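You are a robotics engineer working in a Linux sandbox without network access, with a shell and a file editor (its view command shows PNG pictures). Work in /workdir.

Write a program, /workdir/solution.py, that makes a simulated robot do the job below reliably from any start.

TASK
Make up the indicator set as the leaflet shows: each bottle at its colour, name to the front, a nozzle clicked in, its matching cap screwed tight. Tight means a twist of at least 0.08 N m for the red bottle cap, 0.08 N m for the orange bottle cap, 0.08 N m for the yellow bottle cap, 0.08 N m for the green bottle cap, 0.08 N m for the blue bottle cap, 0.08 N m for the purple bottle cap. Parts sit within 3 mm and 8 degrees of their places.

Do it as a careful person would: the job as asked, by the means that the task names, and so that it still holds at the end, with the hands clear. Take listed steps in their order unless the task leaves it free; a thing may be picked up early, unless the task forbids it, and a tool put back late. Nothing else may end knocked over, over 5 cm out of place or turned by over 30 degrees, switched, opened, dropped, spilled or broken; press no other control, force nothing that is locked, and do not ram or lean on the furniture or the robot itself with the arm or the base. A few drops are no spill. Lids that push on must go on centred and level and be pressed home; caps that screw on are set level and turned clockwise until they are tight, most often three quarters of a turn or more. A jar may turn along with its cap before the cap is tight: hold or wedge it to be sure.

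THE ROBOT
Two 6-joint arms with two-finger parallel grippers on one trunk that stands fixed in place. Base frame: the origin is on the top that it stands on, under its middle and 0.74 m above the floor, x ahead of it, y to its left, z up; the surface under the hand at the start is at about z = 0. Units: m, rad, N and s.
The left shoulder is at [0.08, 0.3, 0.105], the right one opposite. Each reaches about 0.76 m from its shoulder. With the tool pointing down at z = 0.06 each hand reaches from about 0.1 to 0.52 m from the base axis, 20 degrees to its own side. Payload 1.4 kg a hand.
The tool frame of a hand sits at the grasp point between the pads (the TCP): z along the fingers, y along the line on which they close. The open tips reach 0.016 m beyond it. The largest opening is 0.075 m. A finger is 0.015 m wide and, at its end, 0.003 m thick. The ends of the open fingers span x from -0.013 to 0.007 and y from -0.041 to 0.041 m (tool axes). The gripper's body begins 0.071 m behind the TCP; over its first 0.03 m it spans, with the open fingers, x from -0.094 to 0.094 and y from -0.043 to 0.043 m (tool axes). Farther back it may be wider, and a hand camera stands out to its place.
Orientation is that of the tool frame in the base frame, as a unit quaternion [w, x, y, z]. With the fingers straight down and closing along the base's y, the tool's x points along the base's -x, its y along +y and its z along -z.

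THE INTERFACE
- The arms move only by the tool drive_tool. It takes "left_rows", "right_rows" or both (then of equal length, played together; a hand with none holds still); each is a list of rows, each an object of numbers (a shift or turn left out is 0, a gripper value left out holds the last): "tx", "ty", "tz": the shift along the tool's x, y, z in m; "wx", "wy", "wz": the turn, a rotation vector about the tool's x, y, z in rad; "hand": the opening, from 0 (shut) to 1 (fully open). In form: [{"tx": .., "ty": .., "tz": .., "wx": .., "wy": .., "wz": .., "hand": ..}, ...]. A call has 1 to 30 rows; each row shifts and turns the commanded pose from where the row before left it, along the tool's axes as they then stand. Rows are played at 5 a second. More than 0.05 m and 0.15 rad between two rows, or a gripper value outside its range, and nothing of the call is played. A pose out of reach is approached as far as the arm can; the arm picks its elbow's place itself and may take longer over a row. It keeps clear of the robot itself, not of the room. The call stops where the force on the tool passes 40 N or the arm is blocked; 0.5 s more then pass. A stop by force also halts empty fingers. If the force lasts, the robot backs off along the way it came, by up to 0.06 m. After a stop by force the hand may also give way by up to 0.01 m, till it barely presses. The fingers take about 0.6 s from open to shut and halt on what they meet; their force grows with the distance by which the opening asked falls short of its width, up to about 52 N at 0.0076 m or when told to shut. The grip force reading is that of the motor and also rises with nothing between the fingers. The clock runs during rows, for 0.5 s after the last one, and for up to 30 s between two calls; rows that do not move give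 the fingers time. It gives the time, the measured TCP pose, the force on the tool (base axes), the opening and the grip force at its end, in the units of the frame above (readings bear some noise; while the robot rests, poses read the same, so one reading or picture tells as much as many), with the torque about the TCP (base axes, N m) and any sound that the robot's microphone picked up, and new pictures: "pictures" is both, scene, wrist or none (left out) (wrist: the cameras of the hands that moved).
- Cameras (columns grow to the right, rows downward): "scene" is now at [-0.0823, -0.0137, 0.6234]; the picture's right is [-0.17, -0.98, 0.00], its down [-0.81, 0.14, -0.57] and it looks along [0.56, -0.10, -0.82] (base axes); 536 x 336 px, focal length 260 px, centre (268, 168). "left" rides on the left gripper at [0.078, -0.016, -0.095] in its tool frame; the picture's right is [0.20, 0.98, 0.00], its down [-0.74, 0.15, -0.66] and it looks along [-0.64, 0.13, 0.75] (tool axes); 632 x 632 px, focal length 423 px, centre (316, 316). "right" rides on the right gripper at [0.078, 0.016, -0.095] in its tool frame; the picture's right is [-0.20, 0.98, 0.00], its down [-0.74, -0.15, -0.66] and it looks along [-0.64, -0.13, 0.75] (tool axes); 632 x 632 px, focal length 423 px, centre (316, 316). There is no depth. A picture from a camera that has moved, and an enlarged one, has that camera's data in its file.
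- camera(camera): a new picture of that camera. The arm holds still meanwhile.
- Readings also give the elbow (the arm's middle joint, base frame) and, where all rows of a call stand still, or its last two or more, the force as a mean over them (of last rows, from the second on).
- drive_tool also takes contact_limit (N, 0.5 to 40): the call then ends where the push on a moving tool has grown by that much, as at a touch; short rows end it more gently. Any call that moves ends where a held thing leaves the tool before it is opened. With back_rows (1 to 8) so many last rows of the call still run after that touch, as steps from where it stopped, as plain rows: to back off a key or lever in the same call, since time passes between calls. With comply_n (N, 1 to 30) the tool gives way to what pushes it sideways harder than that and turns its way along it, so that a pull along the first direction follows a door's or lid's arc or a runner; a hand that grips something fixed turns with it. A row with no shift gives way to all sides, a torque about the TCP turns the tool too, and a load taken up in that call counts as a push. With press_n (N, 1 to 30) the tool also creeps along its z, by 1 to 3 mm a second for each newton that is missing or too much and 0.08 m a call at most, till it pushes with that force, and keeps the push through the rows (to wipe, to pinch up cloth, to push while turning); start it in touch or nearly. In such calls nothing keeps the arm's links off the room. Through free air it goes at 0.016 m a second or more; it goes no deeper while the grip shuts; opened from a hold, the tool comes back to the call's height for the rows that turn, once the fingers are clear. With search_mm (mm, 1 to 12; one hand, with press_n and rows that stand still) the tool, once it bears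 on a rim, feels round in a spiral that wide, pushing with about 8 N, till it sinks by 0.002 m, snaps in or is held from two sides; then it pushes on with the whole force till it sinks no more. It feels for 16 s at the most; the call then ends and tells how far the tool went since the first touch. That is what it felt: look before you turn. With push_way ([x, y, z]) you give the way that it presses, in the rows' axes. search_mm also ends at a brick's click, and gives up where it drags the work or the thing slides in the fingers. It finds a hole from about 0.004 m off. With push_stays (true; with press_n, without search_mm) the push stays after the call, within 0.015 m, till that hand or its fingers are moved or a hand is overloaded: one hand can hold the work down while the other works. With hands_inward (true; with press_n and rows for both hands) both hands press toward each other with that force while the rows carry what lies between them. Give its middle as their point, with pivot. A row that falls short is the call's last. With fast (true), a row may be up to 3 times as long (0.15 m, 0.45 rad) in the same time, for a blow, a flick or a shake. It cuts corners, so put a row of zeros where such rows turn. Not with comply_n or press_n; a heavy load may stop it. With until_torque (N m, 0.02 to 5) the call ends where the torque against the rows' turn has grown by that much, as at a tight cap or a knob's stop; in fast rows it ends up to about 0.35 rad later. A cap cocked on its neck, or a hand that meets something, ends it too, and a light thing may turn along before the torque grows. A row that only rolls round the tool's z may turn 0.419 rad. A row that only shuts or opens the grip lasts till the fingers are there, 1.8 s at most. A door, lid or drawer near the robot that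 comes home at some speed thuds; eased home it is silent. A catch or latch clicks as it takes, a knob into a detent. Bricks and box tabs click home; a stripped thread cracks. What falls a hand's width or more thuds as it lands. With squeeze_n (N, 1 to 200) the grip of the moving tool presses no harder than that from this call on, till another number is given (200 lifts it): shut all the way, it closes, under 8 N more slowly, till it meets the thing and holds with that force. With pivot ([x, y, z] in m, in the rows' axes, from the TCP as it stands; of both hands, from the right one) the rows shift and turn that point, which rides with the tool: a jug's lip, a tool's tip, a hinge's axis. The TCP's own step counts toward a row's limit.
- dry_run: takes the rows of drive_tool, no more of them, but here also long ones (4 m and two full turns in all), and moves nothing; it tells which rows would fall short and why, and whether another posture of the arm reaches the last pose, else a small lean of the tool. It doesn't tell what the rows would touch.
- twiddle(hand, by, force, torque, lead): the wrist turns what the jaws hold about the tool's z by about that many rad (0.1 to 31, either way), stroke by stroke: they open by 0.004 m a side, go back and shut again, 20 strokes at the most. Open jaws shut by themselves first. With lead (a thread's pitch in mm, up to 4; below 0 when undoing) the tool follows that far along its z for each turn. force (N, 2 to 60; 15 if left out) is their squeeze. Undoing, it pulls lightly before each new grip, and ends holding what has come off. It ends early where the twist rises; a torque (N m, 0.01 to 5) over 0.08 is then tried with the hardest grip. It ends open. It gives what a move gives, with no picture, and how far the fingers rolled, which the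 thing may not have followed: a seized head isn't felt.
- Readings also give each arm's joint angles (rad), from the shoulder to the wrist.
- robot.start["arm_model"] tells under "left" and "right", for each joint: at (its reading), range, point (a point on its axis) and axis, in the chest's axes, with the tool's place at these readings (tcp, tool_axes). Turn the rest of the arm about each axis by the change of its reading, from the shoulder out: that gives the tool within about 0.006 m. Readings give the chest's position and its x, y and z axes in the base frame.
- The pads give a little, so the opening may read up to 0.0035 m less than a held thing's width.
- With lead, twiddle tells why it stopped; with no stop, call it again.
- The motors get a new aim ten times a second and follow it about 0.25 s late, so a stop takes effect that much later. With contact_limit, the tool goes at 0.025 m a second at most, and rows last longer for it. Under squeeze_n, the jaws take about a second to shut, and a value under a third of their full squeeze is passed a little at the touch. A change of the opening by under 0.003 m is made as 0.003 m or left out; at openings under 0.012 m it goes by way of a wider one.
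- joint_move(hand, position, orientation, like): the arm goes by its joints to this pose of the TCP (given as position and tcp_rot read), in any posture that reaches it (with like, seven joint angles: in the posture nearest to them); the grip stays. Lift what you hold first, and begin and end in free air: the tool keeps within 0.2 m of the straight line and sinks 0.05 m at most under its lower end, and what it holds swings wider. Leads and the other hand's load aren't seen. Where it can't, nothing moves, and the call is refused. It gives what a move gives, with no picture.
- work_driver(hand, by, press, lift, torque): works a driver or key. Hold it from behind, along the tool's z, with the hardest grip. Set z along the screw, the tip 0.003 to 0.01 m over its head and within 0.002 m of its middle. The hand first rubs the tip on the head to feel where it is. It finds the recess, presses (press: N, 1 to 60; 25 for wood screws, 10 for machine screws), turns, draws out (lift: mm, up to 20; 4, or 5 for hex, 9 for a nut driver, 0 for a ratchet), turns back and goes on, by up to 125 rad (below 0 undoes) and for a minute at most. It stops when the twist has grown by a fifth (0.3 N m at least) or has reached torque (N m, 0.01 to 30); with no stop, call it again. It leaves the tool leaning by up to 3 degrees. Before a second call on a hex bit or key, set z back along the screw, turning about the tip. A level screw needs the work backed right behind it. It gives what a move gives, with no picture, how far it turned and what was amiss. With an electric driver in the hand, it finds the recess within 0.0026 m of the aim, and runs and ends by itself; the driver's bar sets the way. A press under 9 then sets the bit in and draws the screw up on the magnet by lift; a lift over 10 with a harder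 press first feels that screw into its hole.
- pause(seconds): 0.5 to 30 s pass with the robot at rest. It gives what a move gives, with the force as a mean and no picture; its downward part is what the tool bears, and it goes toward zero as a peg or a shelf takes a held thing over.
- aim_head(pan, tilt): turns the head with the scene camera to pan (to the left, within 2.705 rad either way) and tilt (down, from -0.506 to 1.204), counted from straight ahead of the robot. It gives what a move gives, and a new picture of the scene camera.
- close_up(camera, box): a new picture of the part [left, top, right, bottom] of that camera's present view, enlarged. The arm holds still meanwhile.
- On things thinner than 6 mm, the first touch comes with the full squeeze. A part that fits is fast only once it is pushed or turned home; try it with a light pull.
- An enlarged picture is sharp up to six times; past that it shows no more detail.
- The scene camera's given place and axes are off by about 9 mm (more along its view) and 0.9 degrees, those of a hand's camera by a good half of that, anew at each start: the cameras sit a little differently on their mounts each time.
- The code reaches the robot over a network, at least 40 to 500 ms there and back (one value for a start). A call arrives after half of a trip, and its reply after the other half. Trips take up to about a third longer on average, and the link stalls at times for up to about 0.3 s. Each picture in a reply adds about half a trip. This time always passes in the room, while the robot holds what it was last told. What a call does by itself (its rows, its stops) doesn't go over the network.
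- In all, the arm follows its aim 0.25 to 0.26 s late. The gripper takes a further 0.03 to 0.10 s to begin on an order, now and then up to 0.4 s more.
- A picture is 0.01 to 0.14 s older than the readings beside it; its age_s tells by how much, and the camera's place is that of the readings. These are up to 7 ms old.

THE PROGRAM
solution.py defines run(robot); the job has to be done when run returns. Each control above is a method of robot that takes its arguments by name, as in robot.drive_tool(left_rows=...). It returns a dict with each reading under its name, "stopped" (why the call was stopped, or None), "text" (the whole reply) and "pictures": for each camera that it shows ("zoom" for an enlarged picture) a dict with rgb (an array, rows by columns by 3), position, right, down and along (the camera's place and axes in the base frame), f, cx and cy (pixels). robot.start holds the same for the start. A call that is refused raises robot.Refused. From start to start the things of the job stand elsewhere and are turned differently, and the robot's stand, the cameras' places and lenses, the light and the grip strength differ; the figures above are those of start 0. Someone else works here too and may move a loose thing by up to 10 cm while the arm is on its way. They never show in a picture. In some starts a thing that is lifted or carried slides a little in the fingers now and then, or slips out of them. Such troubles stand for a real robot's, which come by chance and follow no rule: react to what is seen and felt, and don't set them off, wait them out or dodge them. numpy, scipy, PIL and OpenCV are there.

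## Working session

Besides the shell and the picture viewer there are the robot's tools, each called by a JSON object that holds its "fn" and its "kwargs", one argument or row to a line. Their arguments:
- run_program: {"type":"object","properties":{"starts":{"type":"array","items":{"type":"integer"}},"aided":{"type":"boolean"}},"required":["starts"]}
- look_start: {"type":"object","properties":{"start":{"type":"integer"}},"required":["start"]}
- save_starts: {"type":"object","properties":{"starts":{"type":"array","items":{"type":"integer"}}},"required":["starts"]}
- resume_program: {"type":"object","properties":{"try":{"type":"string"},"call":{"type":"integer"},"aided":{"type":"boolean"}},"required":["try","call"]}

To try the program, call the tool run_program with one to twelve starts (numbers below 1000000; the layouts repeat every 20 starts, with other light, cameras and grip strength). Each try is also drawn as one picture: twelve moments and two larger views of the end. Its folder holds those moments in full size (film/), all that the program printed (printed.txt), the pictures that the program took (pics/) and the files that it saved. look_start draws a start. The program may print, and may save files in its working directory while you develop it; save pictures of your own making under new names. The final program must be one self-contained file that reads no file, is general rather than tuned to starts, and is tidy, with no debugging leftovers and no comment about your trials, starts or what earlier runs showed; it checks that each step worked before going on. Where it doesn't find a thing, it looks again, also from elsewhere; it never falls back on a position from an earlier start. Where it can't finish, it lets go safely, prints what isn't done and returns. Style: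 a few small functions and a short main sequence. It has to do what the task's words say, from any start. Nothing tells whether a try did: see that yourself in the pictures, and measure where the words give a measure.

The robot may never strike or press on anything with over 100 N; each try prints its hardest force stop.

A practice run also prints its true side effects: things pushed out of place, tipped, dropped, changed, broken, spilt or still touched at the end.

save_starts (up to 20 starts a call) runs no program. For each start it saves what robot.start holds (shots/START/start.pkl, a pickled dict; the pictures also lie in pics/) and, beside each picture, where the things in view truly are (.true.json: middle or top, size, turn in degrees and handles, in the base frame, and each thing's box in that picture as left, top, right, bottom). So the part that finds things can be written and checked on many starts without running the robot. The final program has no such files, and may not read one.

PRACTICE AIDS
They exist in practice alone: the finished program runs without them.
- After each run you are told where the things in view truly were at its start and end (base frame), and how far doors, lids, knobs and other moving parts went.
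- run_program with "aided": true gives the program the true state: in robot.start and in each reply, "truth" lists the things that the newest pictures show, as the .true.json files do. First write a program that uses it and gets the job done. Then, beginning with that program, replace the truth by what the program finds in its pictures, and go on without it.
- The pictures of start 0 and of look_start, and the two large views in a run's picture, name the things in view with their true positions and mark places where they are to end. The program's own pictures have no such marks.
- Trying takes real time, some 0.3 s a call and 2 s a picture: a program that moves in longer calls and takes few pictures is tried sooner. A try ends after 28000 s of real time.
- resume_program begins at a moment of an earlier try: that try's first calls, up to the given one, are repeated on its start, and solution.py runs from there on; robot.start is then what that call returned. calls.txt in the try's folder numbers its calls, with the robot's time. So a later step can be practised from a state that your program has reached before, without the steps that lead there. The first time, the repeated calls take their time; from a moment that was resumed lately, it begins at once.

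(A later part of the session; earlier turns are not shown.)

```bash
cd /workdir && cat src/d_room.py src/e_arm.py
```

```text
# ---------------------------------------------------------------- the room that things and arms take

# Upright prisms as x range, y range, z range and corner radius in mm. The tops that the fingers work on
# lie a little low. The rack is screwed to the middle of its bench, so it also carries the bench's bounds.
PRISMS = {"bottle": [(-16, 16, -16, 16, 0, 58, 5), (-9, 9, -9, 9, 0, 70, 9)],
          "nozzle": [(-8, 8, -8, 8, 0, 16, 8), (-4, 4, -4, 4, 0, 31, 4)],
          "cap": [(-13, 13, -13, 13, 0, 27, 13), (-11, 11, -11, 11, 0, 40, 11)],
          "block": [(-20, 20, -135, 135, 0, 11, 0)],
          "leaflet": [(-12, 150, -220, 220, -100, 305, 0)],
          "rack": [(-48, 26, -190, 190, 0, 21, 0), (-999, 999, 575, 999, 0, 999, 0),
                   (-999, 999, -999, -640, 0, 999, 0), (450, 999, -999, 999, 0, 999, 0)],
          "pole": [(-55, 55, -55, 55, 0, 700, 55)],
          "arm foot": [(-45, 45, -45, 45, 0, 140, 45), (-48, 48, -112, 112, 0, 38, 0)],
          "parked arm": [(-60, 340, -80, 80, 125, 500, 50)]}
PART_BALLS = {"bottle": [(0, 0, 17, 19), (0, 0, 42, 20), (0, 0, 67, 11)],
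              "nozzle": [(0, 0, 5, 5), (0, 0, 12, 8), (0, 0, 26, 4)],
              "cap": [(0, 0, 12, 13), (0, 0, 30, 10)]}
FINGER_BALLS = np.array([(x, r, z, r) for z, r, low, n in [(14.7, 1.3, -5, 2), (5, 2, -13, 3), (-6, 3, -20, 3),
                                                           (-18, 4.5, -27, 4), (-32, 7.5, -34, 4), (-52, 12, -43, 3)]
                         for x in np.linspace(low, 6 - z / 20 - r, n)]) * MM
BODY_BALLS = np.array([(x, y, -86, 19) for x in (-80, -50, -20, 5) for y in (-33, 0, 33)]
                      + [(-86, y, -62, 13) for y in (-32, -11, 11, 32)] + [(-62, y, -60, 13) for y in (-32, 32)]
                      + [(40, 0, -118, 25), (-44, 0, -130, 42), (-44, 0, -170, 42)]) * MM


def balls_at(T, balls):
    """Balls (n, 4) as centre and radius, moved to the poses T."""
    centres = apply(T, balls[:, :3])
    return np.concatenate([centres, np.broadcast_to(balls[:, 3:], centres.shape[:-1] + (1,))], -1)


def hand_balls(side, opening):
    fingers = FINGER_BALLS + [0, opening / 2, 0, 0]
    camera = [0.08, -0.016 * SIDE[side], -0.1, 0.028]
    return np.vstack([fingers, fingers * [1, -1, 1, 1], BODY_BALLS, camera])


def link_balls(shoulder, elbow, wrist):
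    upper = [(0, 0, 0.185, 0.045), (0, 0, UPPER_ARM, 0.06)]
    fore = [(0, 0, z, 0.042) for z in (0.08, 0.14, 0.2)]
    joints = [(0, 0, 0, 0.045), (-0.057, 0, 0.078, 0.046), (0.01, 0, 0.065, 0.045)]
    return np.concatenate([balls_at(frame, np.array(balls))
                           for frame, balls in ((shoulder, upper), (elbow, fore), (wrist, joints))], -2)


def clearance(balls, obstacles, enough=0.05, table=True):
    """The least gap between each set of balls (..., n, 4) and the obstacles, given as kind and pose."""
    flat = balls.reshape(-1, 4)
    gaps = np.minimum(flat[:, 2] - flat[:, 3] + (3 * MM if table else enough), enough)
    low, high = (np.ascontiguousarray((flat[:, :3] + s * (flat[:, 3:] + enough)).T) for s in (-1, 1))
    for kind, pose in obstacles:
        for prism in PRISMS[kind]:
            ends = apply(pose, box(prism[0:2], prism[2:4], prism[4:6]))
            near = np.flatnonzero(((low < ends.max(0)[:, None]) & (high > ends.min(0)[:, None])).all(0))
            bounds, corner = np.reshape(prism[:6], (3, 2)) * MM, prism[6] * MM
            out = abs(apply(inv(pose), flat[near, :3]) - bounds.mean(1)) - np.ptp(bounds, axis=1) / 2
            aside = np.linalg.norm(np.maximum(out[:, :2] + corner, 0), axis=1) - corner
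            gap = np.hypot(np.maximum(aside, 0), np.maximum(out[:, 2], 0)) - flat[near, 3]
            gaps[near] = np.minimum(gaps[near], gap)
    return gaps.reshape(balls.shape[:-1]).min(-1)


# ---------------------------------------------------------------- the arms

class Failure(Exception):
    """A step has not worked out."""


class NoWay(Failure):
    """A move is not possible; nothing has moved."""


RANDOM = np.random.default_rng(0)
OPEN = 0.075
PARKED = np.array([0, -0.1, 1.6, 1.45, 0, 0])
CRUISE = BOTTLE_TOP + 0.012
YAW_PLAY = 0.14 * DEG
# What the readings miss: each joint's zero, the foot's pose, the joints' give per m of lever, the wrist's play.
USUAL_ERRORS = np.r_[np.zeros(10), -0.5 * DEG, 0, [0.028] * 4, [0.15 * DEG] * 2]
ERROR_SPREAD = np.r_[[2.5 * DEG] * 6, 0.015, 0.015, 0.006, [0.4 * DEG] * 3, [0.005] * 4, [0.1 * DEG] * 2]


def sag(side, q, errors):
    """How far the arm's weight turns each joint beyond its reading."""
    *links, hand, _ = arm_frames(side, q)
    middle = at(hand @ shift(0.001, 0, 0.06))
    axes = [F[..., :3, 1] for F in links] + [(hand @ turn(2, -q[..., 5]))[..., :3, 0]]
    levers = np.stack([(np.cross(Z, middle - at(F)) * a).sum(-1) for F, a in zip(links + [hand], axes)], -1)
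    angles = np.zeros(q.shape)
    angles[..., 1:5] = errors[12:16] * levers
    angles[..., 3:5] += errors[16:] * np.tanh(levers[..., 2:] / 0.003)
    return angles


def true_frames(side, q, errors):
    q = q + errors[:6]
    return [twist(errors[6:12]) @ F for F in arm_frames(side, q + sag(side, q, errors))]


def grown(balls):
    """The corners of cubes round the balls (n, 4)."""
    return balls[:, None, :3] + balls[:, None, 3:] * box([-1, 1], [-1, 1], [-1, 1]) / MM


class Arm:
    """One arm: where its tool truly is, what it holds, and its moves."""

    def __init__(self, bench, side):
        self.bench, self.side = bench, side
        self.errors, self.sightings, self.correction = USUAL_ERRORS, [], np.eye(4)
        self.mount = nominal_mount(side)
        self.q, self.play = np.zeros(6), 0.0
        self.load, self.hold = None, None  # the part in the fingers, and its pose in the tool frame
        self.shut = False
        self.shunned = []  # postures in which a step has failed

    def take_readings(self, reply):
        self.reading = shift(*reply[self.side + "_position"])
        self.reading[:3, :3] = Rotation.from_quat(np.roll(reply[self.side + "_tcp_rot"], -1)).as_matrix()
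        before, self.q = self.q, inverse(self.side, self.reading)
        self.play = np.clip(self.play + self.q[0] - before[0], -YAW_PLAY, YAW_PLAY)
        self.opening = reply[self.side + "_gripper_width"]
        if self.load:
            self.load.pose = self.tool @ self.hold

    @property
    def joints(self):
        return self.q - self.play * np.eye(6)[0]

    @property
    def tool(self):
        return self.correction @ true_frames(self.side, self.joints, self.errors)[-1]

    @property
    def doubt(self):
        """How far the tool may be from where it is taken to be."""
        return max(0.045 * 0.6 ** len(self.sightings), 0.003)

    def joints_for(self, T):
        q = inverse(self.side, inv(twist(self.errors[6:12])) @ T)
        return q - self.errors[:6] - sag(self.side, q, self.errors)

    def calibrate(self, tool, covariance):
        """Refit the arm's errors, now that the tool is seen to be at this pose."""
        noise = covariance + spread(0.4, 0.2) ** 2
        self.sightings.append((self.joints, tool, np.linalg.cholesky(inv(noise)).T))
        qs, tools, weights = map(np.array, zip(*self.sightings))

        def misses(x):
            model = true_frames(self.side, qs, USUAL_ERRORS + ERROR_SPREAD * x)[-1]
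            return np.r_[(weights @ untwist(inv(tools) @ model)[..., None]).ravel(), x]

        x = least_squares(misses, (self.errors - USUAL_ERRORS) / ERROR_SPREAD, loss="soft_l1", f_scale=2).x
        self.errors, self.correction = USUAL_ERRORS + ERROR_SPREAD * x, np.eye(4)
        self.correction = tool @ inv(self.tool)
        if self.load:
            self.load.pose = tool @ self.hold

    def balls(self, q, opening, laden=False):
        *links, _, tool = true_frames(self.side, q, self.errors)
        balls = [balls_at(tool, hand_balls(self.side, opening)), link_balls(*links)]
        if laden and self.load:
            balls.append(balls_at(tool @ self.hold, np.array(PART_BALLS[self.load.kind]) * MM))
        return np.concatenate(balls, -2)

    def bodies(self):
        """What this arm hides from the other cameras."""
        hand = box([-98, 105], [-55, 55], [-150, -60]), box([-60, 12], [-55, 55], [-60, 18])
        links = grown(link_balls(*true_frames(self.side, self.q, self.errors)[:3]))
        foot = apply(arm_base(self.side), box([-50, 50], [-50, 50], [0, 140]))
        return [apply(self.tool, part) for part in hand] + [np.vstack([foot, links[0]]), *links]

    def drive(self, poses, opening=None, **options):
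        """Play the rows that take the tool, as it is read, through the poses."""
        poses = np.concatenate([[self.reading], poses])
        steps = untwist(inv(poses[:-1]) @ poses[1:]).round(6).tolist()
        rows = [dict(zip(("tx", "ty", "tz", "wx", "wy", "wz"), step)) for step in steps]
        if opening is not None and not self.load:
            rows[0]["hand"], self.shut = min(opening / OPEN, 1), opening == 0
        reply = self.bench.call("drive_tool", **{self.side + "_rows": rows}, **options)
        if self.load and self.opening < 2 * MM:
            part, self.load = self.load, None
            part.lose()
            raise Failure(f"the {part} has slipped out of the fingers")
        return reply

    def rest(self, rows=1, **options):
        return self.drive([self.reading] * rows, **options)

    def swing(self, goal, opening=None):
        """Move the joints evenly to the goal."""
        rows = np.inf
        while rows > 30:
            path = forward(self.side, np.linspace(self.q, goal, 21))
            steps = np.linalg.norm(untwist(inv(path[:-1]) @ path[1:]).reshape(-1, 2, 3), axis=2)
            rows = int(20 * (steps / [0.04, 0.14]).max()) + 1
            reply = self.drive(forward(self.side, np.linspace(self.q, goal, rows + 1)[1:31]), opening)
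            if reply["stopped"] or "robot's body" in reply["text"]:
                raise Failure(f"the {self.side} arm was stopped on its way")

    def reading_for(self, T):
        """What is read with the tool at the true pose T."""
        q = self.q + self.joints_for(T) - self.joints_for(self.tool)
        return forward(self.side, q) if np.isfinite(q).all() else self.reading @ inv(self.tool) @ T

    def slide(self, T, speed=0.1, **options):
        """Move the tool straight to the true pose T."""
        d = untwist(inv(self.reading) @ self.reading_for(T))
        rows = min(int(max(np.linalg.norm(d[:3]) / (0.2 * speed), np.linalg.norm(d[3:]) / 0.1)) + 1, 30)
        return self.drive([self.reading @ twist(d * (k + 1) / rows) for k in range(rows)], **options)

    def settle(self, T, tolerance):
        """Bring the tool to T against the joints' friction, but not against what may be in the way."""
        told = at(self.tool)
        for _ in range(6):
            miss, off = untwist(inv(self.tool) @ T), at(T) - at(self.tool)
            there = np.linalg.norm(off * [1, 1, 0.6]) < tolerance and np.linalg.norm(miss[3:]) < 1.2 * DEG
            if there or np.linalg.norm(told - at(self.tool)) > 0.009:
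                return
            told = told + 0.85 * off
            self.slide(self.tool @ twist(0.85 * miss))

    def pressing(self, force):
        """The options of a call that pushes straight down with this force."""
        way = unit(at(inv(self.reading) @ self.reading_for(shift(z=-0.005) @ self.tool)))
        return dict(press_n=force, push_way=way.round(4).tolist())

    def own_gaps(self, q, opening):
        """For each posture, the gap between the hand and its own upper arm."""
        shoulder, *_, tool = arm_frames(self.side, q)
        hand = balls_at(inv(shoulder) @ tool, hand_balls(self.side, opening + 0.024))
        return (np.minimum(np.linalg.norm(np.minimum(hand[..., :3], [1, 1, 0]), axis=-1) - 0.02,
                           np.linalg.norm(hand[..., :3], axis=-1) - 0.034) - hand[..., 3]).min(-1)

    def gaps(self, q, opening, obstacles, enough=0.05, laden=False):
        return np.minimum(clearance(self.balls(q, opening, laden), obstacles, enough), self.own_gaps(q, opening))

    def is_clear(self, route, opening, obstacles, margin, height):
        """Whether a route of postures keeps its distance, and stays above the height away from its ends."""
        path = np.vstack([np.linspace(a, b, int(abs(b - a).max() / 0.04) + 2) for a, b in zip(route, route[1:])])
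        balls = self.balls(path, opening, laden=True)
        lowest, place = (balls[..., 2] - balls[..., 3]).min(1), balls[:, 0, :2]
        floor = np.min([lowest[i] - 0.008 + 0.7 * np.linalg.norm(place - place[i], axis=1) for i in (0, -1)], 0)
        if (lowest < np.minimum(floor, height)).any():
            return False
        gaps = self.gaps(path, opening, obstacles, laden=True)
        return gaps.min() > min(margin, gaps[0] - MM, gaps[-1] - MM)

    def routes(self, goal, count=700):
        """Routes to the goal by way of higher postures, the shortest first."""
        ends = np.array([self.q, goal])
        high = np.where([1, 0, 0, 0, 0, 1], ends, PARKED + [0, 0, -0.25, 0, 0, 0])
        high = high + (high[::-1] - high) * RANDOM.uniform(0, 1, (count, 2, 6)) ** 3
        vias = ends + (high - ends) * RANDOM.uniform(0, 1, (count, 2, 1)) ** 1.5
        scatter = RANDOM.normal(0, 0.05, vias.shape) * RANDOM.choice([1, 1, 5], (count, 1, 1))
        vias = np.clip(vias + scatter, JOINT_LOW + 0.05, JOINT_HIGH - 0.05)
        routes = [ends] + [np.insert(ends, 1, via if k % 3 == 2 else via[k % 3], 0) for k, via in enumerate(vias)]
        return sorted(routes, key=lambda r: np.linalg.norm(np.diff(r, axis=0), axis=1).sum() + 0.3 * len(r))

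    def travel(self, goal, opening=None):
        """Go to the posture goal through free air, once the other arm is parked."""
        for other in self.bench.arms:
            if other is not self and goal is not PARKED:
                other.park()
        obstacles, width = self.bench.obstacles(self), max(self.opening, opening or 0)
        standards = [(0.01, CRUISE), (0.005, 0.03)][:2 if self.load else 1]
        route = next((route for margin, height in standards for route in self.routes(goal)
                      if self.is_clear(route, width, obstacles, margin + self.doubt, height)), None)
        if route is None:
            raise NoWay(f"there is no clear way for the {self.side} arm")
        self.correction = np.eye(4)
        for posture in route[1:]:
            self.swing(posture, opening)

    def park(self):
        if abs(self.q - PARKED).max() > 0.1:
            self.travel(PARKED)

    def effort(self, tools, opening, obstacles, margin):
        """How awkward each of the tool poses is; infinite out of reach or within the margin of anything."""
        cost = np.full(tools.shape[:-2], np.inf)
        slant = np.pi - lean(tools)
        possible = (slant < 63 * DEG) & (abs(tools[..., 2, 1]) < 0.12)
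        q = self.joints_for(tools[possible])
        room, gaps, crowding = joint_room(q), np.zeros(len(q)), np.zeros(len(q))
        reserve = min(margin, 0.008)
        reached = (room > 0.02 + 6 * reserve) & (q[:, 2] > JOINT_LOW[2] + 35 * reserve)
        gaps[reached] = self.gaps(q[reached], opening, obstacles, margin + 0.012)
        folded = (gaps > margin) & (q[:, 2] > 2)
        crowding[folded] = np.maximum(0.024 - self.own_gaps(q[folded], opening), 0)
        terms = slant[possible] * (0.7 + slant[possible]) + 3 * np.maximum(0.2 - room, 0) + 0.1 * abs(q[:, 5]) \
            + 0.4 * q[:, 1] + 3 * np.maximum(0.9 - q[:, 2], 0) + 60 * (margin + 0.012 - gaps) + 100 * crowding \
            + sum(ramp(-np.linalg.norm(q - posture, axis=1), -0.6, -0.3) for posture in self.shunned)
        cost[possible] = np.where(gaps > margin, terms, np.inf)
        return cost

    def look(self):
        """A view from this hand's camera; where it shows the rack, the arm is calibrated on it."""
        picture = self.rest(pictures="wrist")["pictures"][self.side]
        hidden = [apply(self.tool, piece.corners) for piece in finger_pieces(self.opening)]
        hidden.append(apply(self.tool, box([-100, 16], [-55, 55], [-100, -63])))
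        hidden += [body for arm in self.bench.arms if arm is not self for body in arm.bodies()]
        view = View(picture, self.tool @ self.mount).without(hidden, 4)
        self.bench.sight_rack(self, view)
        view.pose = self.tool @ self.mount
        return view

    def viewpoints(self, point, distances=(0.22, 0.26, 0.3)):
        """Tool poses from which the camera sees the point past the fingers, with their costs."""
        bearing, slant, distance = np.reshape(np.meshgrid(np.arange(24) * 15 * DEG, np.arange(-1, 4) * 10 * DEG,
                                                          distances), (3, -1))
        aimed = at(self.mount) + distance[:, None] * [-np.sin(28 * DEG), 0, np.cos(28 * DEG)]
        tools = shift(*point) @ turn(2, bearing) @ turn(1, -slant) @ DOWN @ shift(*-aimed.T)
        cost = self.effort(tools, OPEN, self.bench.obstacles(self), 0.012 + self.doubt)
        return tools, np.where(at(tools)[:, 2] > CRUISE + 0.025 + self.doubt, cost, np.inf)
```

```bash
cd /workdir && cat src/f_bench.py src/g_look.py
```

```text
# ---------------------------------------------------------------- the bench and the things on it

@dataclass(eq=False)
class Thing:
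    kind: str
    colour: str = None
    pose: np.ndarray = None  # None while its place is not known
    last_seen: np.ndarray = None
    sharpness: float = 0.0  # pixels per m in the picture that gave the pose
    placed: bool = False  # at its place in the set
    done: bool = False  # and there for good: clicked in or screwed tight
    tries: int = 0
    turned: float = 0.0  # how far a cap has been screwed on
    searched: bool = False  # looked for everywhere in vain
    faces: np.ndarray = field(default_factory=lambda: np.zeros(4))  # the evidence for a bottle's name on each

    def __str__(self):
        return " ".join(filter(None, (self.colour, self.kind)))

    @property
    def may_have_fallen(self):
        return self.kind in WIDTH and self.last_seen is not None

    def lose(self):
        if self.pose is not None:
            self.last_seen, self.pose, self.searched = at(self.pose) * [1, 1, 0], None, False
        self.placed = self.done = False

    def weigh_faces(self, evidence):
        """Take in more evidence for a bottle's name on each face, and turn its pose to suit the likeliest."""
        faces = 0.7 * self.faces + evidence
        self.pose, self.faces = self.pose @ turn(2, faces.argmax() * np.pi / 2), np.roll(faces, -faces.argmax())

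    def pieces(self, sunk=False):
        return shape(self.kind, self.colour)[sunk and self.kind in ("bottle", "nozzle"):]

    def bodies(self):
        if self.kind == "rack":
            return [apply(self.pose, box([-50, 28], [-198, 198], [0, 22]))]
        return [apply(self.pose, piece.corners) for piece in self.pieces()]

    def middle(self, pose=None):
        return at((self.pose if pose is None else pose) @ shift(z=HEIGHT.get(self.kind, 0) / 2))


def standing(T):
    return lean(T) < 45 * DEG


def is_sunk(T):
    """Whether a part at T stands in a hole."""
    return bool(standing(T) and T[2, 3] > 2 * MM)


def lying(kind, x, y, bearing):
    """The pose of a part on its side, with its middle over (x, y)."""
    return shift(x, y, WIDTH[kind] / 2) @ turn(2, bearing) @ turn(1, np.pi / 2) @ shift(z=-HEIGHT[kind] / 2)


def attitudes(thing):
    """The poses in which a thing may rest round the origin, in groups: upright, on its side and, after a fall,
    a cap upside down or a bottle on one of its blunt edges."""
    bearings = np.arange(0, 360, {"block": 4, "bottle": 15}.get(thing.kind, 20)) * DEG
    groups = [turn(2, bearings[:{"block": 45, "bottle": 6}.get(thing.kind, 1)])]
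    if thing.kind in WIDTH:
        groups.append(lying(thing.kind, 0, 0, bearings))
    if thing.kind == "cap" and thing.may_have_fallen:
        groups.append(shift(z=[HEIGHT["cap"]]) @ DOWN)
    if thing.kind == "bottle" and thing.may_have_fallen:
        groups.append(shift(z=0.0045) @ groups[1] @ turn(2, np.pi / 4))
    return groups


def blobs(view, thing):
    """The points of the table over which the view shows a patch of the thing's colour, the plainest first."""
    image = view.feature(max(thing.pieces(), key=lambda piece: piece.weight).feature)
    if thing.kind == "nozzle":
        size = int(0.03 * view.f / view.pose[2, 3]) | 1
        image = cv2.morphologyEx(image, cv2.MORPH_TOPHAT, np.ones((size, size))) / 2
    mask = cv2.morphologyEx(((image > 0.5) * view.open).astype(np.uint8), cv2.MORPH_OPEN, np.ones((3, 3)))
    _, labels, stats, centres = cv2.connectedComponentsWithStats(mask)
    points = view.on_level(centres[1:], min(HEIGHT.get(thing.kind, 0.03) / 2, 0.035))
    areas = stats[1:, 4] * (np.linalg.norm(points - at(view.pose), axis=1) / view.f) ** 2
    strengths = np.bincount(labels.ravel(), image.ravel())[1:] / stats[1:, 4]
    least = {"block": 2000, "nozzle": 60}.get(thing.kind, 150) * MM ** 2
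    return [points[i] for i in np.argsort(-np.minimum(areas, 3 * least) * strengths)
            if areas[i] > least and view.pixels_per_m(shift(*points[i])) > 800]


def on_faces(view, T, heights):
    """For each face of a bottle at T, the pixels at these heights (mm) that the view shows well."""
    for F in T @ turn(2, np.arange(4) * np.pi / 2):
        points = apply(F, box([-16], np.linspace(-9, 9, 7), heights))
        facing = unit(at(view.pose) - points.mean(0)) @ -F[:3, 0]
        uv = view.project(points)
        yield uv[(sample(view.open, uv) > 0.99) & (facing > max(0.2, 300 / view.pixels_per_m(F)))]


def read_faces(view, T):
    """For each face of a bottle at T: above 0 where the view shows the name on it, below where it shows none."""
    pale = [sample(view.feature("hsv"), uv)[:, 1] < 0.33 for uv in on_faces(view, T, np.linspace(28, 43, 6))]
    return np.array([np.clip((p.mean() - 0.35) / 0.3, -1, 1) * len(p) / 42 if len(p) > 20 else 0 for p in pale])


def wears(view, T, colour):
    """Whether a bottle at T shows a sleeve of this colour."""
    uv = np.vstack(list(on_faces(view, T, [21, 23, 30, 36, 42, 48])))
    vivid = sample(view.feature("hsv"), uv)[:, 1] > 0.33
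    return vivid.sum() > 4 and sample(view.feature(colour), uv[vivid]).mean() > 0.5


class Bench:
    """The robot, and what is known of the things before it."""

    def __init__(self, robot):
        self.robot = robot
        self.arms = [Arm(self, side) for side in SIDE]
        for arm in self.arms:
            arm.take_readings(robot.start)
        self.rack, self.leaflet, self.block = Thing("rack", done=True), Thing("leaflet"), Thing("block")
        self.bottles = [Thing("bottle", colour) for colour in COLOURS]
        self.caps = [Thing("cap", colour) for colour in COLOURS]
        self.nozzles = [Thing("nozzle") for _ in COLOURS]
        self.parts = self.bottles + self.caps + self.nozzles
        self.things = [self.rack, self.leaflet, self.block] + self.parts
        self.overview, self.head_correction = robot.start["pictures"]["scene"], np.eye(4)
        self.block_shift = np.zeros(3)  # how far the robot has slid the block
        self.clicks = 0

    def call(self, control, **arguments):
        try:
            reply = getattr(self.robot, control)(**arguments)
        except self.robot.Refused as refusal:
            raise Failure(f"the robot refused a call: {refusal}") from refusal
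        if "left_position" in reply:
            for arm in self.arms:
                arm.take_readings(reply)
        self.clicks += any(sound in str(reply.get("heard")) for sound in ("snap", "click"))
        return reply

    def loose(self):
        held = [arm.load for arm in self.arms]
        return [thing for thing in [self.block] + self.parts if not thing.placed and thing not in held]

    def obstacles(self, arm, besides=None):
        held = [other.load for other in self.arms]
        return [(t.kind, t.pose) for t in self.things if t.pose is not None and t is not besides and t not in held] \
            + [("pole", np.eye(4))] + [("arm foot", arm_base(side)) for side in SIDE] \
            + [("parked arm", arm_base(other.side)) for other in self.arms if arm not in (other, None)]

    def place(self, kind, i):
        """Where a part is to end, at the rack's i-th colour."""
        return self.rack.pose @ shift(0, (2.5 - i) * SOCKET_PITCH, SOCKET_FLOOR + SEAT[kind])

    def seats(self, kind):
        """The poses in which a loose part may sit in a hole or on a neck."""
        free = [i for i in range(6) if kind in WIDTH and self.bottles[i].placed != (kind == "bottle")]
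        seats = [self.place(kind, i) @ shift(z=RESTING[kind]) for i in free]
        if kind == "nozzle" and self.block.pose is not None:
            seats[:0] = self.block.pose @ shift(0, (2.5 - np.arange(6)) * HOLE_PITCH, BLOCK_TOP - STEM)
        return seats

    def on_bench(self, point):
        x, y, _ = at(inv(self.rack.pose) @ shift(*point))
        return point[0] > 0.03 and x < 0.45 and abs(y) < 0.6

    def tops(self, point, reach=0.0):
        """The heights of the tops within reach of a point: the table's, the block's, the rack's."""
        ball = np.array([[*point[:2], 0, 0]])
        return [0] + [top for slab, top in ((self.block, BLOCK_TOP), (self.rack, RACK_TOP)) if slab.pose is not None
                      and clearance(ball, [(slab.kind, slab.pose)], table=False) <= reach]

    def head_view(self, picture):
        view = View(picture, picture_pose(picture) @ self.head_correction)
        return view.without([body for arm in self.arms for body in arm.bodies()])

    def view_of(self, thing, T, view):
        """The view without what stands before this thing at T."""
        eye, middle = at(view.pose), thing.middle(T)
        far = np.linalg.norm(middle - eye) - 0.006 if thing.kind in WIDTH else np.inf
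        before = [part for part in self.parts if part.pose is not None and np.linalg.norm(part.middle() - eye) < far]
        ahead = np.array([[[*middle[:2], 0, 0]], [[*(middle + 5 * MM * unit(eye - middle))[:2], 0, 0]]])
        for slab in (self.rack, self.block):
            if slab.pose is not None and T[2, 3] < 0.02:
                gaps = clearance(ahead, [(slab.kind, slab.pose)], 0.1, table=False)
                before += [slab] * int(0 < gaps[1] < gaps[0])
        return view.without([body for other in before if other is not thing for body in other.bodies()])

    def sight_rack(self, arm, view):
        """Calibrate an arm on the rack, if its camera's view shows enough of it."""
        pieces, T, doubt, tool = self.rack.pieces(), self.rack.pose, arm.doubt, arm.tool
        view = self.view_of(self.rack, T, view)
        tags = view.project(apply(T, np.array([piece.corners.mean(0) for piece in pieces[:6]])))
        if sample(view.open, tags).sum() < 1.5 or view.pixels_per_m(T) < 900:
            return
        shifts, turns = doubt / MM / 2, doubt / MM / 8
        if doubt > 0.004:
            poses = [T @ turn(2, a * turns * DEG) @ shift(z=z * doubt) for a in np.linspace(-1.5, 1.5, 7)
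                     for z in (-0.4, 0, 0.4)]
            T, _ = search(pieces[:6], poses, view, doubt * 1.3, 0.004)
            T = fit(pieces[:6], T, [view], spread_in(tool, T, 8, 4), 8 * MM).pose
            shifts, turns = 8, 4
        found = fit(pieces, T, [view], spread_in(tool, T, shifts, turns), 3 * MM)
        if found.score > 0.55 and found.shown > 0.12:
            S = spread(shifts, turns)
            arm.calibrate(self.rack.pose @ inv(found.pose) @ tool, S @ inv(found.information + np.eye(6)) @ S)

    def trace(self, thing, view, poses, radius):
        """Fit a thing that rests in one of the poses, within the radius. The camera's height may be off."""
        view, pieces = self.view_of(thing, poses[0], view), thing.pieces(is_sunk(poses[0]))
        step = np.clip(radius / 5, 1.5 * MM, 3 * MM if thing.kind == "nozzle" else 5 * MM)
        T, _ = search(pieces, poses, view, radius, step)
        middle = thing.middle(T)
        sight = (middle - at(view.pose)) / (middle - at(view.pose))[2]
        if view.pixels_per_m(T) > 1800:
            T, _ = search(pieces, shift(*np.outer(sight, [0, -0.005, 0.005])) @ T, view, 1.5 * step, step / 2)
        frame = shift(*thing.middle(T)) @ turn(2, heading(T[:3, 2]))
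        found = fit(pieces, T, [view], spread_in(frame, T, [5, 5, 3], [0, 0, 12]), 1.5 * step)
        if thing.may_have_fallen and thing.kind != "nozzle" and abs(T[2, 2]) < 0.7 and found.score < 0.85:
            propped = fit(pieces, found.pose, [view], spread_in(frame, found.pose, [5, 5, 5], [0, 15, 12]), 8 * MM)
            found = propped if propped.score > found.score + 0.12 else found
        found.pose = shift(*sight * (middle - thing.middle(found.pose))[2]) @ found.pose
        return found

    def note(self, thing, view, found):
        """Take over a fitted pose, unless a much sharper picture has given nearly the same."""
        sharpness = view.pixels_per_m(found.pose) * found.shown
        moved = np.inf if thing.pose is None else apart(thing.pose, found.pose)
        if moved > 0.02:
            thing.faces = np.zeros(4)
        if moved > 0.008 or sharpness > 0.7 * thing.sharpness:
            thing.pose, thing.sharpness = found.pose, sharpness
        if thing.kind == "bottle":
            thing.weigh_faces(read_faces(self.view_of(thing, found.pose, view), found.pose))
        for other in self.loose():
            if other.pose is not None and other is not thing and self.block not in (thing, other) \
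                    and np.linalg.norm((other.middle() - thing.middle())[:2]) < WIDTH[thing.kind] * 0.75:
                other.lose()

    def confirm(self, thing, view):
        """Whether the view shows the thing at its place. One that plainly is not there is lost."""
        if thing.pose is None or view.pixels_per_m(thing.pose) < 800 \
                or not sample(view.open, view.project(np.vstack(thing.bodies() + [thing.middle()]))).any():
            return False
        if thing is self.block:  # its long edges would leave a search free to slide it
            found = fit(thing.pieces(), thing.pose, [self.view_of(thing, thing.pose, view)],
                        spread([4, 4, 0], [0, 0, 2]), 8 * MM)
        else:
            found = self.trace(thing, view, [thing.pose], 0.012)
        if found.score > 0.7 - 0.22 * found.shown and found.shown > 0.4:
            self.note(thing, view, found)
            return True
        if found.score < 0.35 and found.shown > 0.8 and view.pixels_per_m(thing.pose) > 0.6 * thing.sharpness:
            thing.lose()
        return False

    def spots(self, thing, view, known):
        """The points of the table over which the view shows the thing's colour, clear of the known things.
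        For a part that may have fallen, the tops of the rack and the block are looked over as well."""
        covers = [[body for t in known for body in t.bodies()]]
        if thing.may_have_fallen:
            covers.append([body for t in known if t not in (self.rack, self.block) for body in t.bodies()]
                          + [apply(self.rack.pose, tag.corners) for tag in self.rack.pieces()[:6]])
        spots = []
        for cover in covers:
            spots += [spot for spot in blobs(view.without(cover, 5), thing) if self.on_bench(spot)
                      and (thing.pose is None or np.linalg.norm(spot - thing.middle()) < 0.15)
                      and all(np.linalg.norm(spot - other) > 0.005 for other in spots)][:4]
        return spots

    def fits_at(self, thing, view, spot):
        """Fits of a part that is seen over a spot of the table, in each attitude and on each top it may rest on."""
        radius, sight = 0.024 if thing.kind == "bottle" else 0.012, spot - at(view.pose)
        for top in (0, BLOCK_TOP, RACK_TOP)[:3 if thing.may_have_fallen else 1]:
            point = spot + sight * top / sight[2]
            for poses in attitudes(thing) * (top in self.tops(point, radius + 0.008)):
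                found = self.trace(thing, view, shift(*point[:2], top) @ poses, radius)
                under, near = (self.tops(thing.middle(found.pose), reach) for reach in (0, 0.008))
                if thing.kind == "nozzle" and thing.may_have_fallen and RACK_TOP in near and found.score < 0.88:
                    continue  # the rack is white, too
                if top in near and top >= max(under):
                    yield found

    def block_fits_at(self, view, spot):
        """The fit of the block that is seen over a spot. Its long edges leave it free to slide: an end has to show."""
        found = self.trace(self.block, view, shift(*spot[:2]) @ attitudes(self.block)[0], 0.05)
        found = self.trace(self.block, view, found.pose @ shift(y=np.arange(-0.12, 0.121, 0.008)), 0.005)
        ends = view.project(apply(found.pose, box([-10, 0, 10], [-140, 140], [16])))
        return [found] * bool(sample(self.view_of(self.block, found.pose, view).open, ends).sum() > 1.5)

    def detect(self, thing, view):
        """Look for a thing wherever the view shows nothing known that is as large as it."""
        def is_free(T):
            return all(t.kind != thing.kind or np.linalg.norm(t.middle() - thing.middle(T)) > 0.013 for t in known)

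        def is_sound(found):
            return found.score > (0.8 if thing.kind == "cap" else 0.68) and found.shown > 0.45 \
                and found.score * found.shown > 0.42 and is_free(found.pose) \
                and (thing.kind != "bottle" or wears(view, found.pose, thing.colour))

        def merit(found):  # what lies low is the likelier
            return found.score + 0.3 * found.shown - 2 * found.pose[2, 3]

        known = [t for t in self.things if t is not thing and t.pose is not None
                 and (t.placed or WIDTH.get(t.kind, 1) >= WIDTH.get(thing.kind, 1))]
        seated = ([self.trace(thing, view, [T], 0.004)] for T in self.seats(thing.kind)
                  if is_free(T) and view.pixels_per_m(T) > 800)
        loose = (self.block_fits_at(view, spot) if thing is self.block else self.fits_at(thing, view, spot)
                 for spot in self.spots(thing, view, known))
        for fits in itertools.chain(seated, loose):
            found = max(filter(is_sound, fits), key=merit, default=None)
            if found:
                thing.lose()
                self.note(thing, view, found)
                return True
        return False

    def observe(self, view):
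        """Bring the loose things' places up to date. Gives those that the view shows."""
        seen = [thing for thing in self.loose() if self.confirm(thing, view)]
        for thing in self.loose():
            if thing not in seen and (thing.pose is None or thing.kind != "nozzle"):
                if self.detect(thing, view):
                    seen.append(thing)
                elif thing.kind == "nozzle":
                    break
        return [thing for thing in seen if thing.pose is not None]


# ---------------------------------------------------------------- looking round

def look_from(arm, tools, costs):
    """Look from the cheapest of the tool poses that the arm can get to."""
    for i in np.argsort(costs)[:4]:
        if np.isfinite(costs[i]):
            with suppress(NoWay):
                arm.travel(arm.joints_for(tools[i]), OPEN)
                return arm.look()
    raise NoWay(f"the {arm.side} arm finds no place to look from")


def look_at(bench, point, liking=lambda eyes: RANDOM.uniform(0, 0.6, len(eyes))):
    """Look at a point with the better placed hand; liking rates the ways from the point to the camera."""
    offers = []
    for arm in bench.arms:
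        tools, costs = arm.viewpoints(point)
        eyes = at(tools @ arm.mount) - point
        way = np.linalg.norm(arm.joints_for(tools) - arm.q, axis=1)
        costs = costs + 3 * np.linalg.norm(eyes, axis=1) + 0.2 * np.nan_to_num(way) - liking(unit(eyes))
        offers.append((arm, tools, costs + RANDOM.uniform(0, 0.1, len(costs))))
    return look_from(*min(offers, key=lambda offer: offer[2].min()))


def zoom_on(bench, corners):
    """An enlarged view of the scene camera that takes in the corners; None if they are out of its picture."""
    for arm in bench.arms:
        arm.park()
    size = np.array(bench.overview["rgb"].shape[1::-1])
    uv = View(bench.overview, picture_pose(bench.overview) @ bench.head_correction).project(corners)
    low, high = np.clip(uv.min(0), 0, size).astype(int), np.clip(uv.max(0), 0, size).astype(int)
    if (high - low).min() > 20:
        reply = bench.call("close_up", camera="scene", box=[*low.tolist(), *high.tolist()])
        return bench.head_view(reply["pictures"]["zoom"])


def views_of_bench(bench, likely_place):
    """Views over the whole bench, nearest to the likely place first: from the head, then twice from the hands."""
    def nearest_first(xs, ys):
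        spots = [at(bench.rack.pose @ shift(x, y)) for x in xs for y in ys]
        while spots:
            yield spots.pop(np.argmin([np.linalg.norm(spot - likely_place()) for spot in spots]))

    for spot in nearest_first((-0.08, 0.13), (-0.3, 0, 0.3)):
        view = zoom_on(bench, spot + box([-130, 130], [-175, 175], [0, 60]))
        if view:
            yield view
    for _ in range(2):
        for spot in nearest_first((-0.1, 0.04, 0.18), np.arange(-0.45, 0.46, 0.15)):
            with suppress(NoWay):
                yield look_at(bench, spot)


def survey(bench):
    """Look round until the places of all loose things are known, or there is nowhere left to look."""
    def missing():
        return [thing for thing in bench.loose() if thing.pose is None and not thing.searched]

    def likely_place():
        thing = missing()[0]
        side = {"bottle": 0.35, "cap": -0.4}.get(thing.kind, 0)
        return at(bench.rack.pose @ shift(0.05, side)) if thing.last_seen is None else thing.last_seen

    for _ in range(2):
        if missing() and missing()[0].last_seen is not None:
            with suppress(NoWay):
                bench.observe(look_at(bench, likely_place()))
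    views = views_of_bench(bench, likely_place)
    while missing() and (view := next(views, None)):
        bench.observe(view)
    for thing in missing():
        thing.searched = True


def find_rack(bench):
    """Find the rack with the scene camera, turning the head if need be, and correct that camera's pose on it."""
    pieces = bench.rack.pieces()
    for pan in (0, 0.35, -0.35, None):
        view = View(bench.overview, picture_pose(bench.overview))
        T, _ = search(pieces[:6], [shift(0.25, -0.05) @ turn(2, a * DEG) for a in range(-8, 9, 4)], view, 0.22, 0.007)
        T = fit(pieces[:6], T, [view], spread([10, 10, 0], [0, 0, 3]), 10 * MM).pose
        found = fit(pieces, T, [view], spread_in(view.pose, T, 6, 0.6), 4 * MM)
        if found.score > 0.6:
            bench.rack.pose, bench.head_correction = T, inv(view.pose) @ T @ inv(found.pose) @ view.pose
            return
        if pan is not None:
            bench.overview = bench.call("aim_head", pan=pan, tilt=0.95)["pictures"]["scene"]
    raise Failure("the rack is not to be seen")


def find_leaflet(bench):
    view, pieces = bench.head_view(bench.overview), bench.leaflet.pieces()
    poses = [bench.rack.pose @ shift(0.2, y) @ turn(2, a * DEG) @ LEAFLET_LEAN
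             for a in range(-20, 21, 4) for y in (-0.1, 0.1)]
    T, _ = search(pieces, poses, view, 0.13, 0.008)
    bench.leaflet.pose = fit(pieces, T, [view], spread_in(shift(*at(T)), T, [10, 10, 2], [0, 0.3, 3]), 10 * MM).pose


def find_mount(arm):
    """Raise an arm to its parked posture, and learn where its camera sits from the fingers in its pictures."""
    pictures = [arm.bench.robot.start["pictures"][arm.side]]
    arm.swing(np.minimum(arm.q + [0, -0.1, 0, 0.1, 0, 0], JOINT_HIGH - 0.05))
    for roll in (0, 0.8, -0.8):
        arm.swing(PARKED + [0, 0, 0, 0, 0, roll], OPEN)
        pictures.append(arm.rest(pictures="wrist")["pictures"][arm.side])
        found = fit_mount(arm.side, pictures[-2:], arm.opening)
        if found.score > 0.6:
            arm.mount = found.pose
            return
    raise Failure(f"the {arm.side} hand's camera does not see its fingers")


def calibrate(bench, arm):
    """Learn what an arm's readings miss, from views of the rack."""
    near = min((at(bench.place("bottle", i)) for i in range(1, 5)), key=lambda p: abs(p[1] - 0.08 * SIDE[arm.side]))
    for roll, slant, along in [(0, 10, 0), (50, 0, 0), (95, 15, 0), (10, 30, 0.1), (-50, 0, 0), (-95, 15, 0.03),
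                               (-20, 0, 0.05), (30, 20, 0), (0, 0, 0), (-40, 20, 0), (70, 10, 0.05)]:
        tools, costs = arm.viewpoints(near - [0.02, along * SIDE[arm.side], -0.02])
        off = abs(arm.joints_for(tools)[:, 5] - roll * DEG) + abs(np.pi - lean(tools) - slant * DEG)
        with suppress(NoWay):
            look_from(arm, tools, 0.3 * costs + np.nan_to_num(off))
        if len(arm.sightings) >= 7:
            break
    if len(arm.sightings) < 4:
        raise Failure(f"the {arm.side} hand's camera does not see the rack well enough")


def get_ready(bench):
    find_rack(bench)
    find_leaflet(bench)
    for arm in bench.arms:
        find_mount(arm)
    for view in itertools.islice(views_of_bench(bench, lambda: at(bench.rack.pose)), 6):
        bench.observe(view)
    for arm in bench.arms[::-1]:
        calibrate(bench, arm)
```

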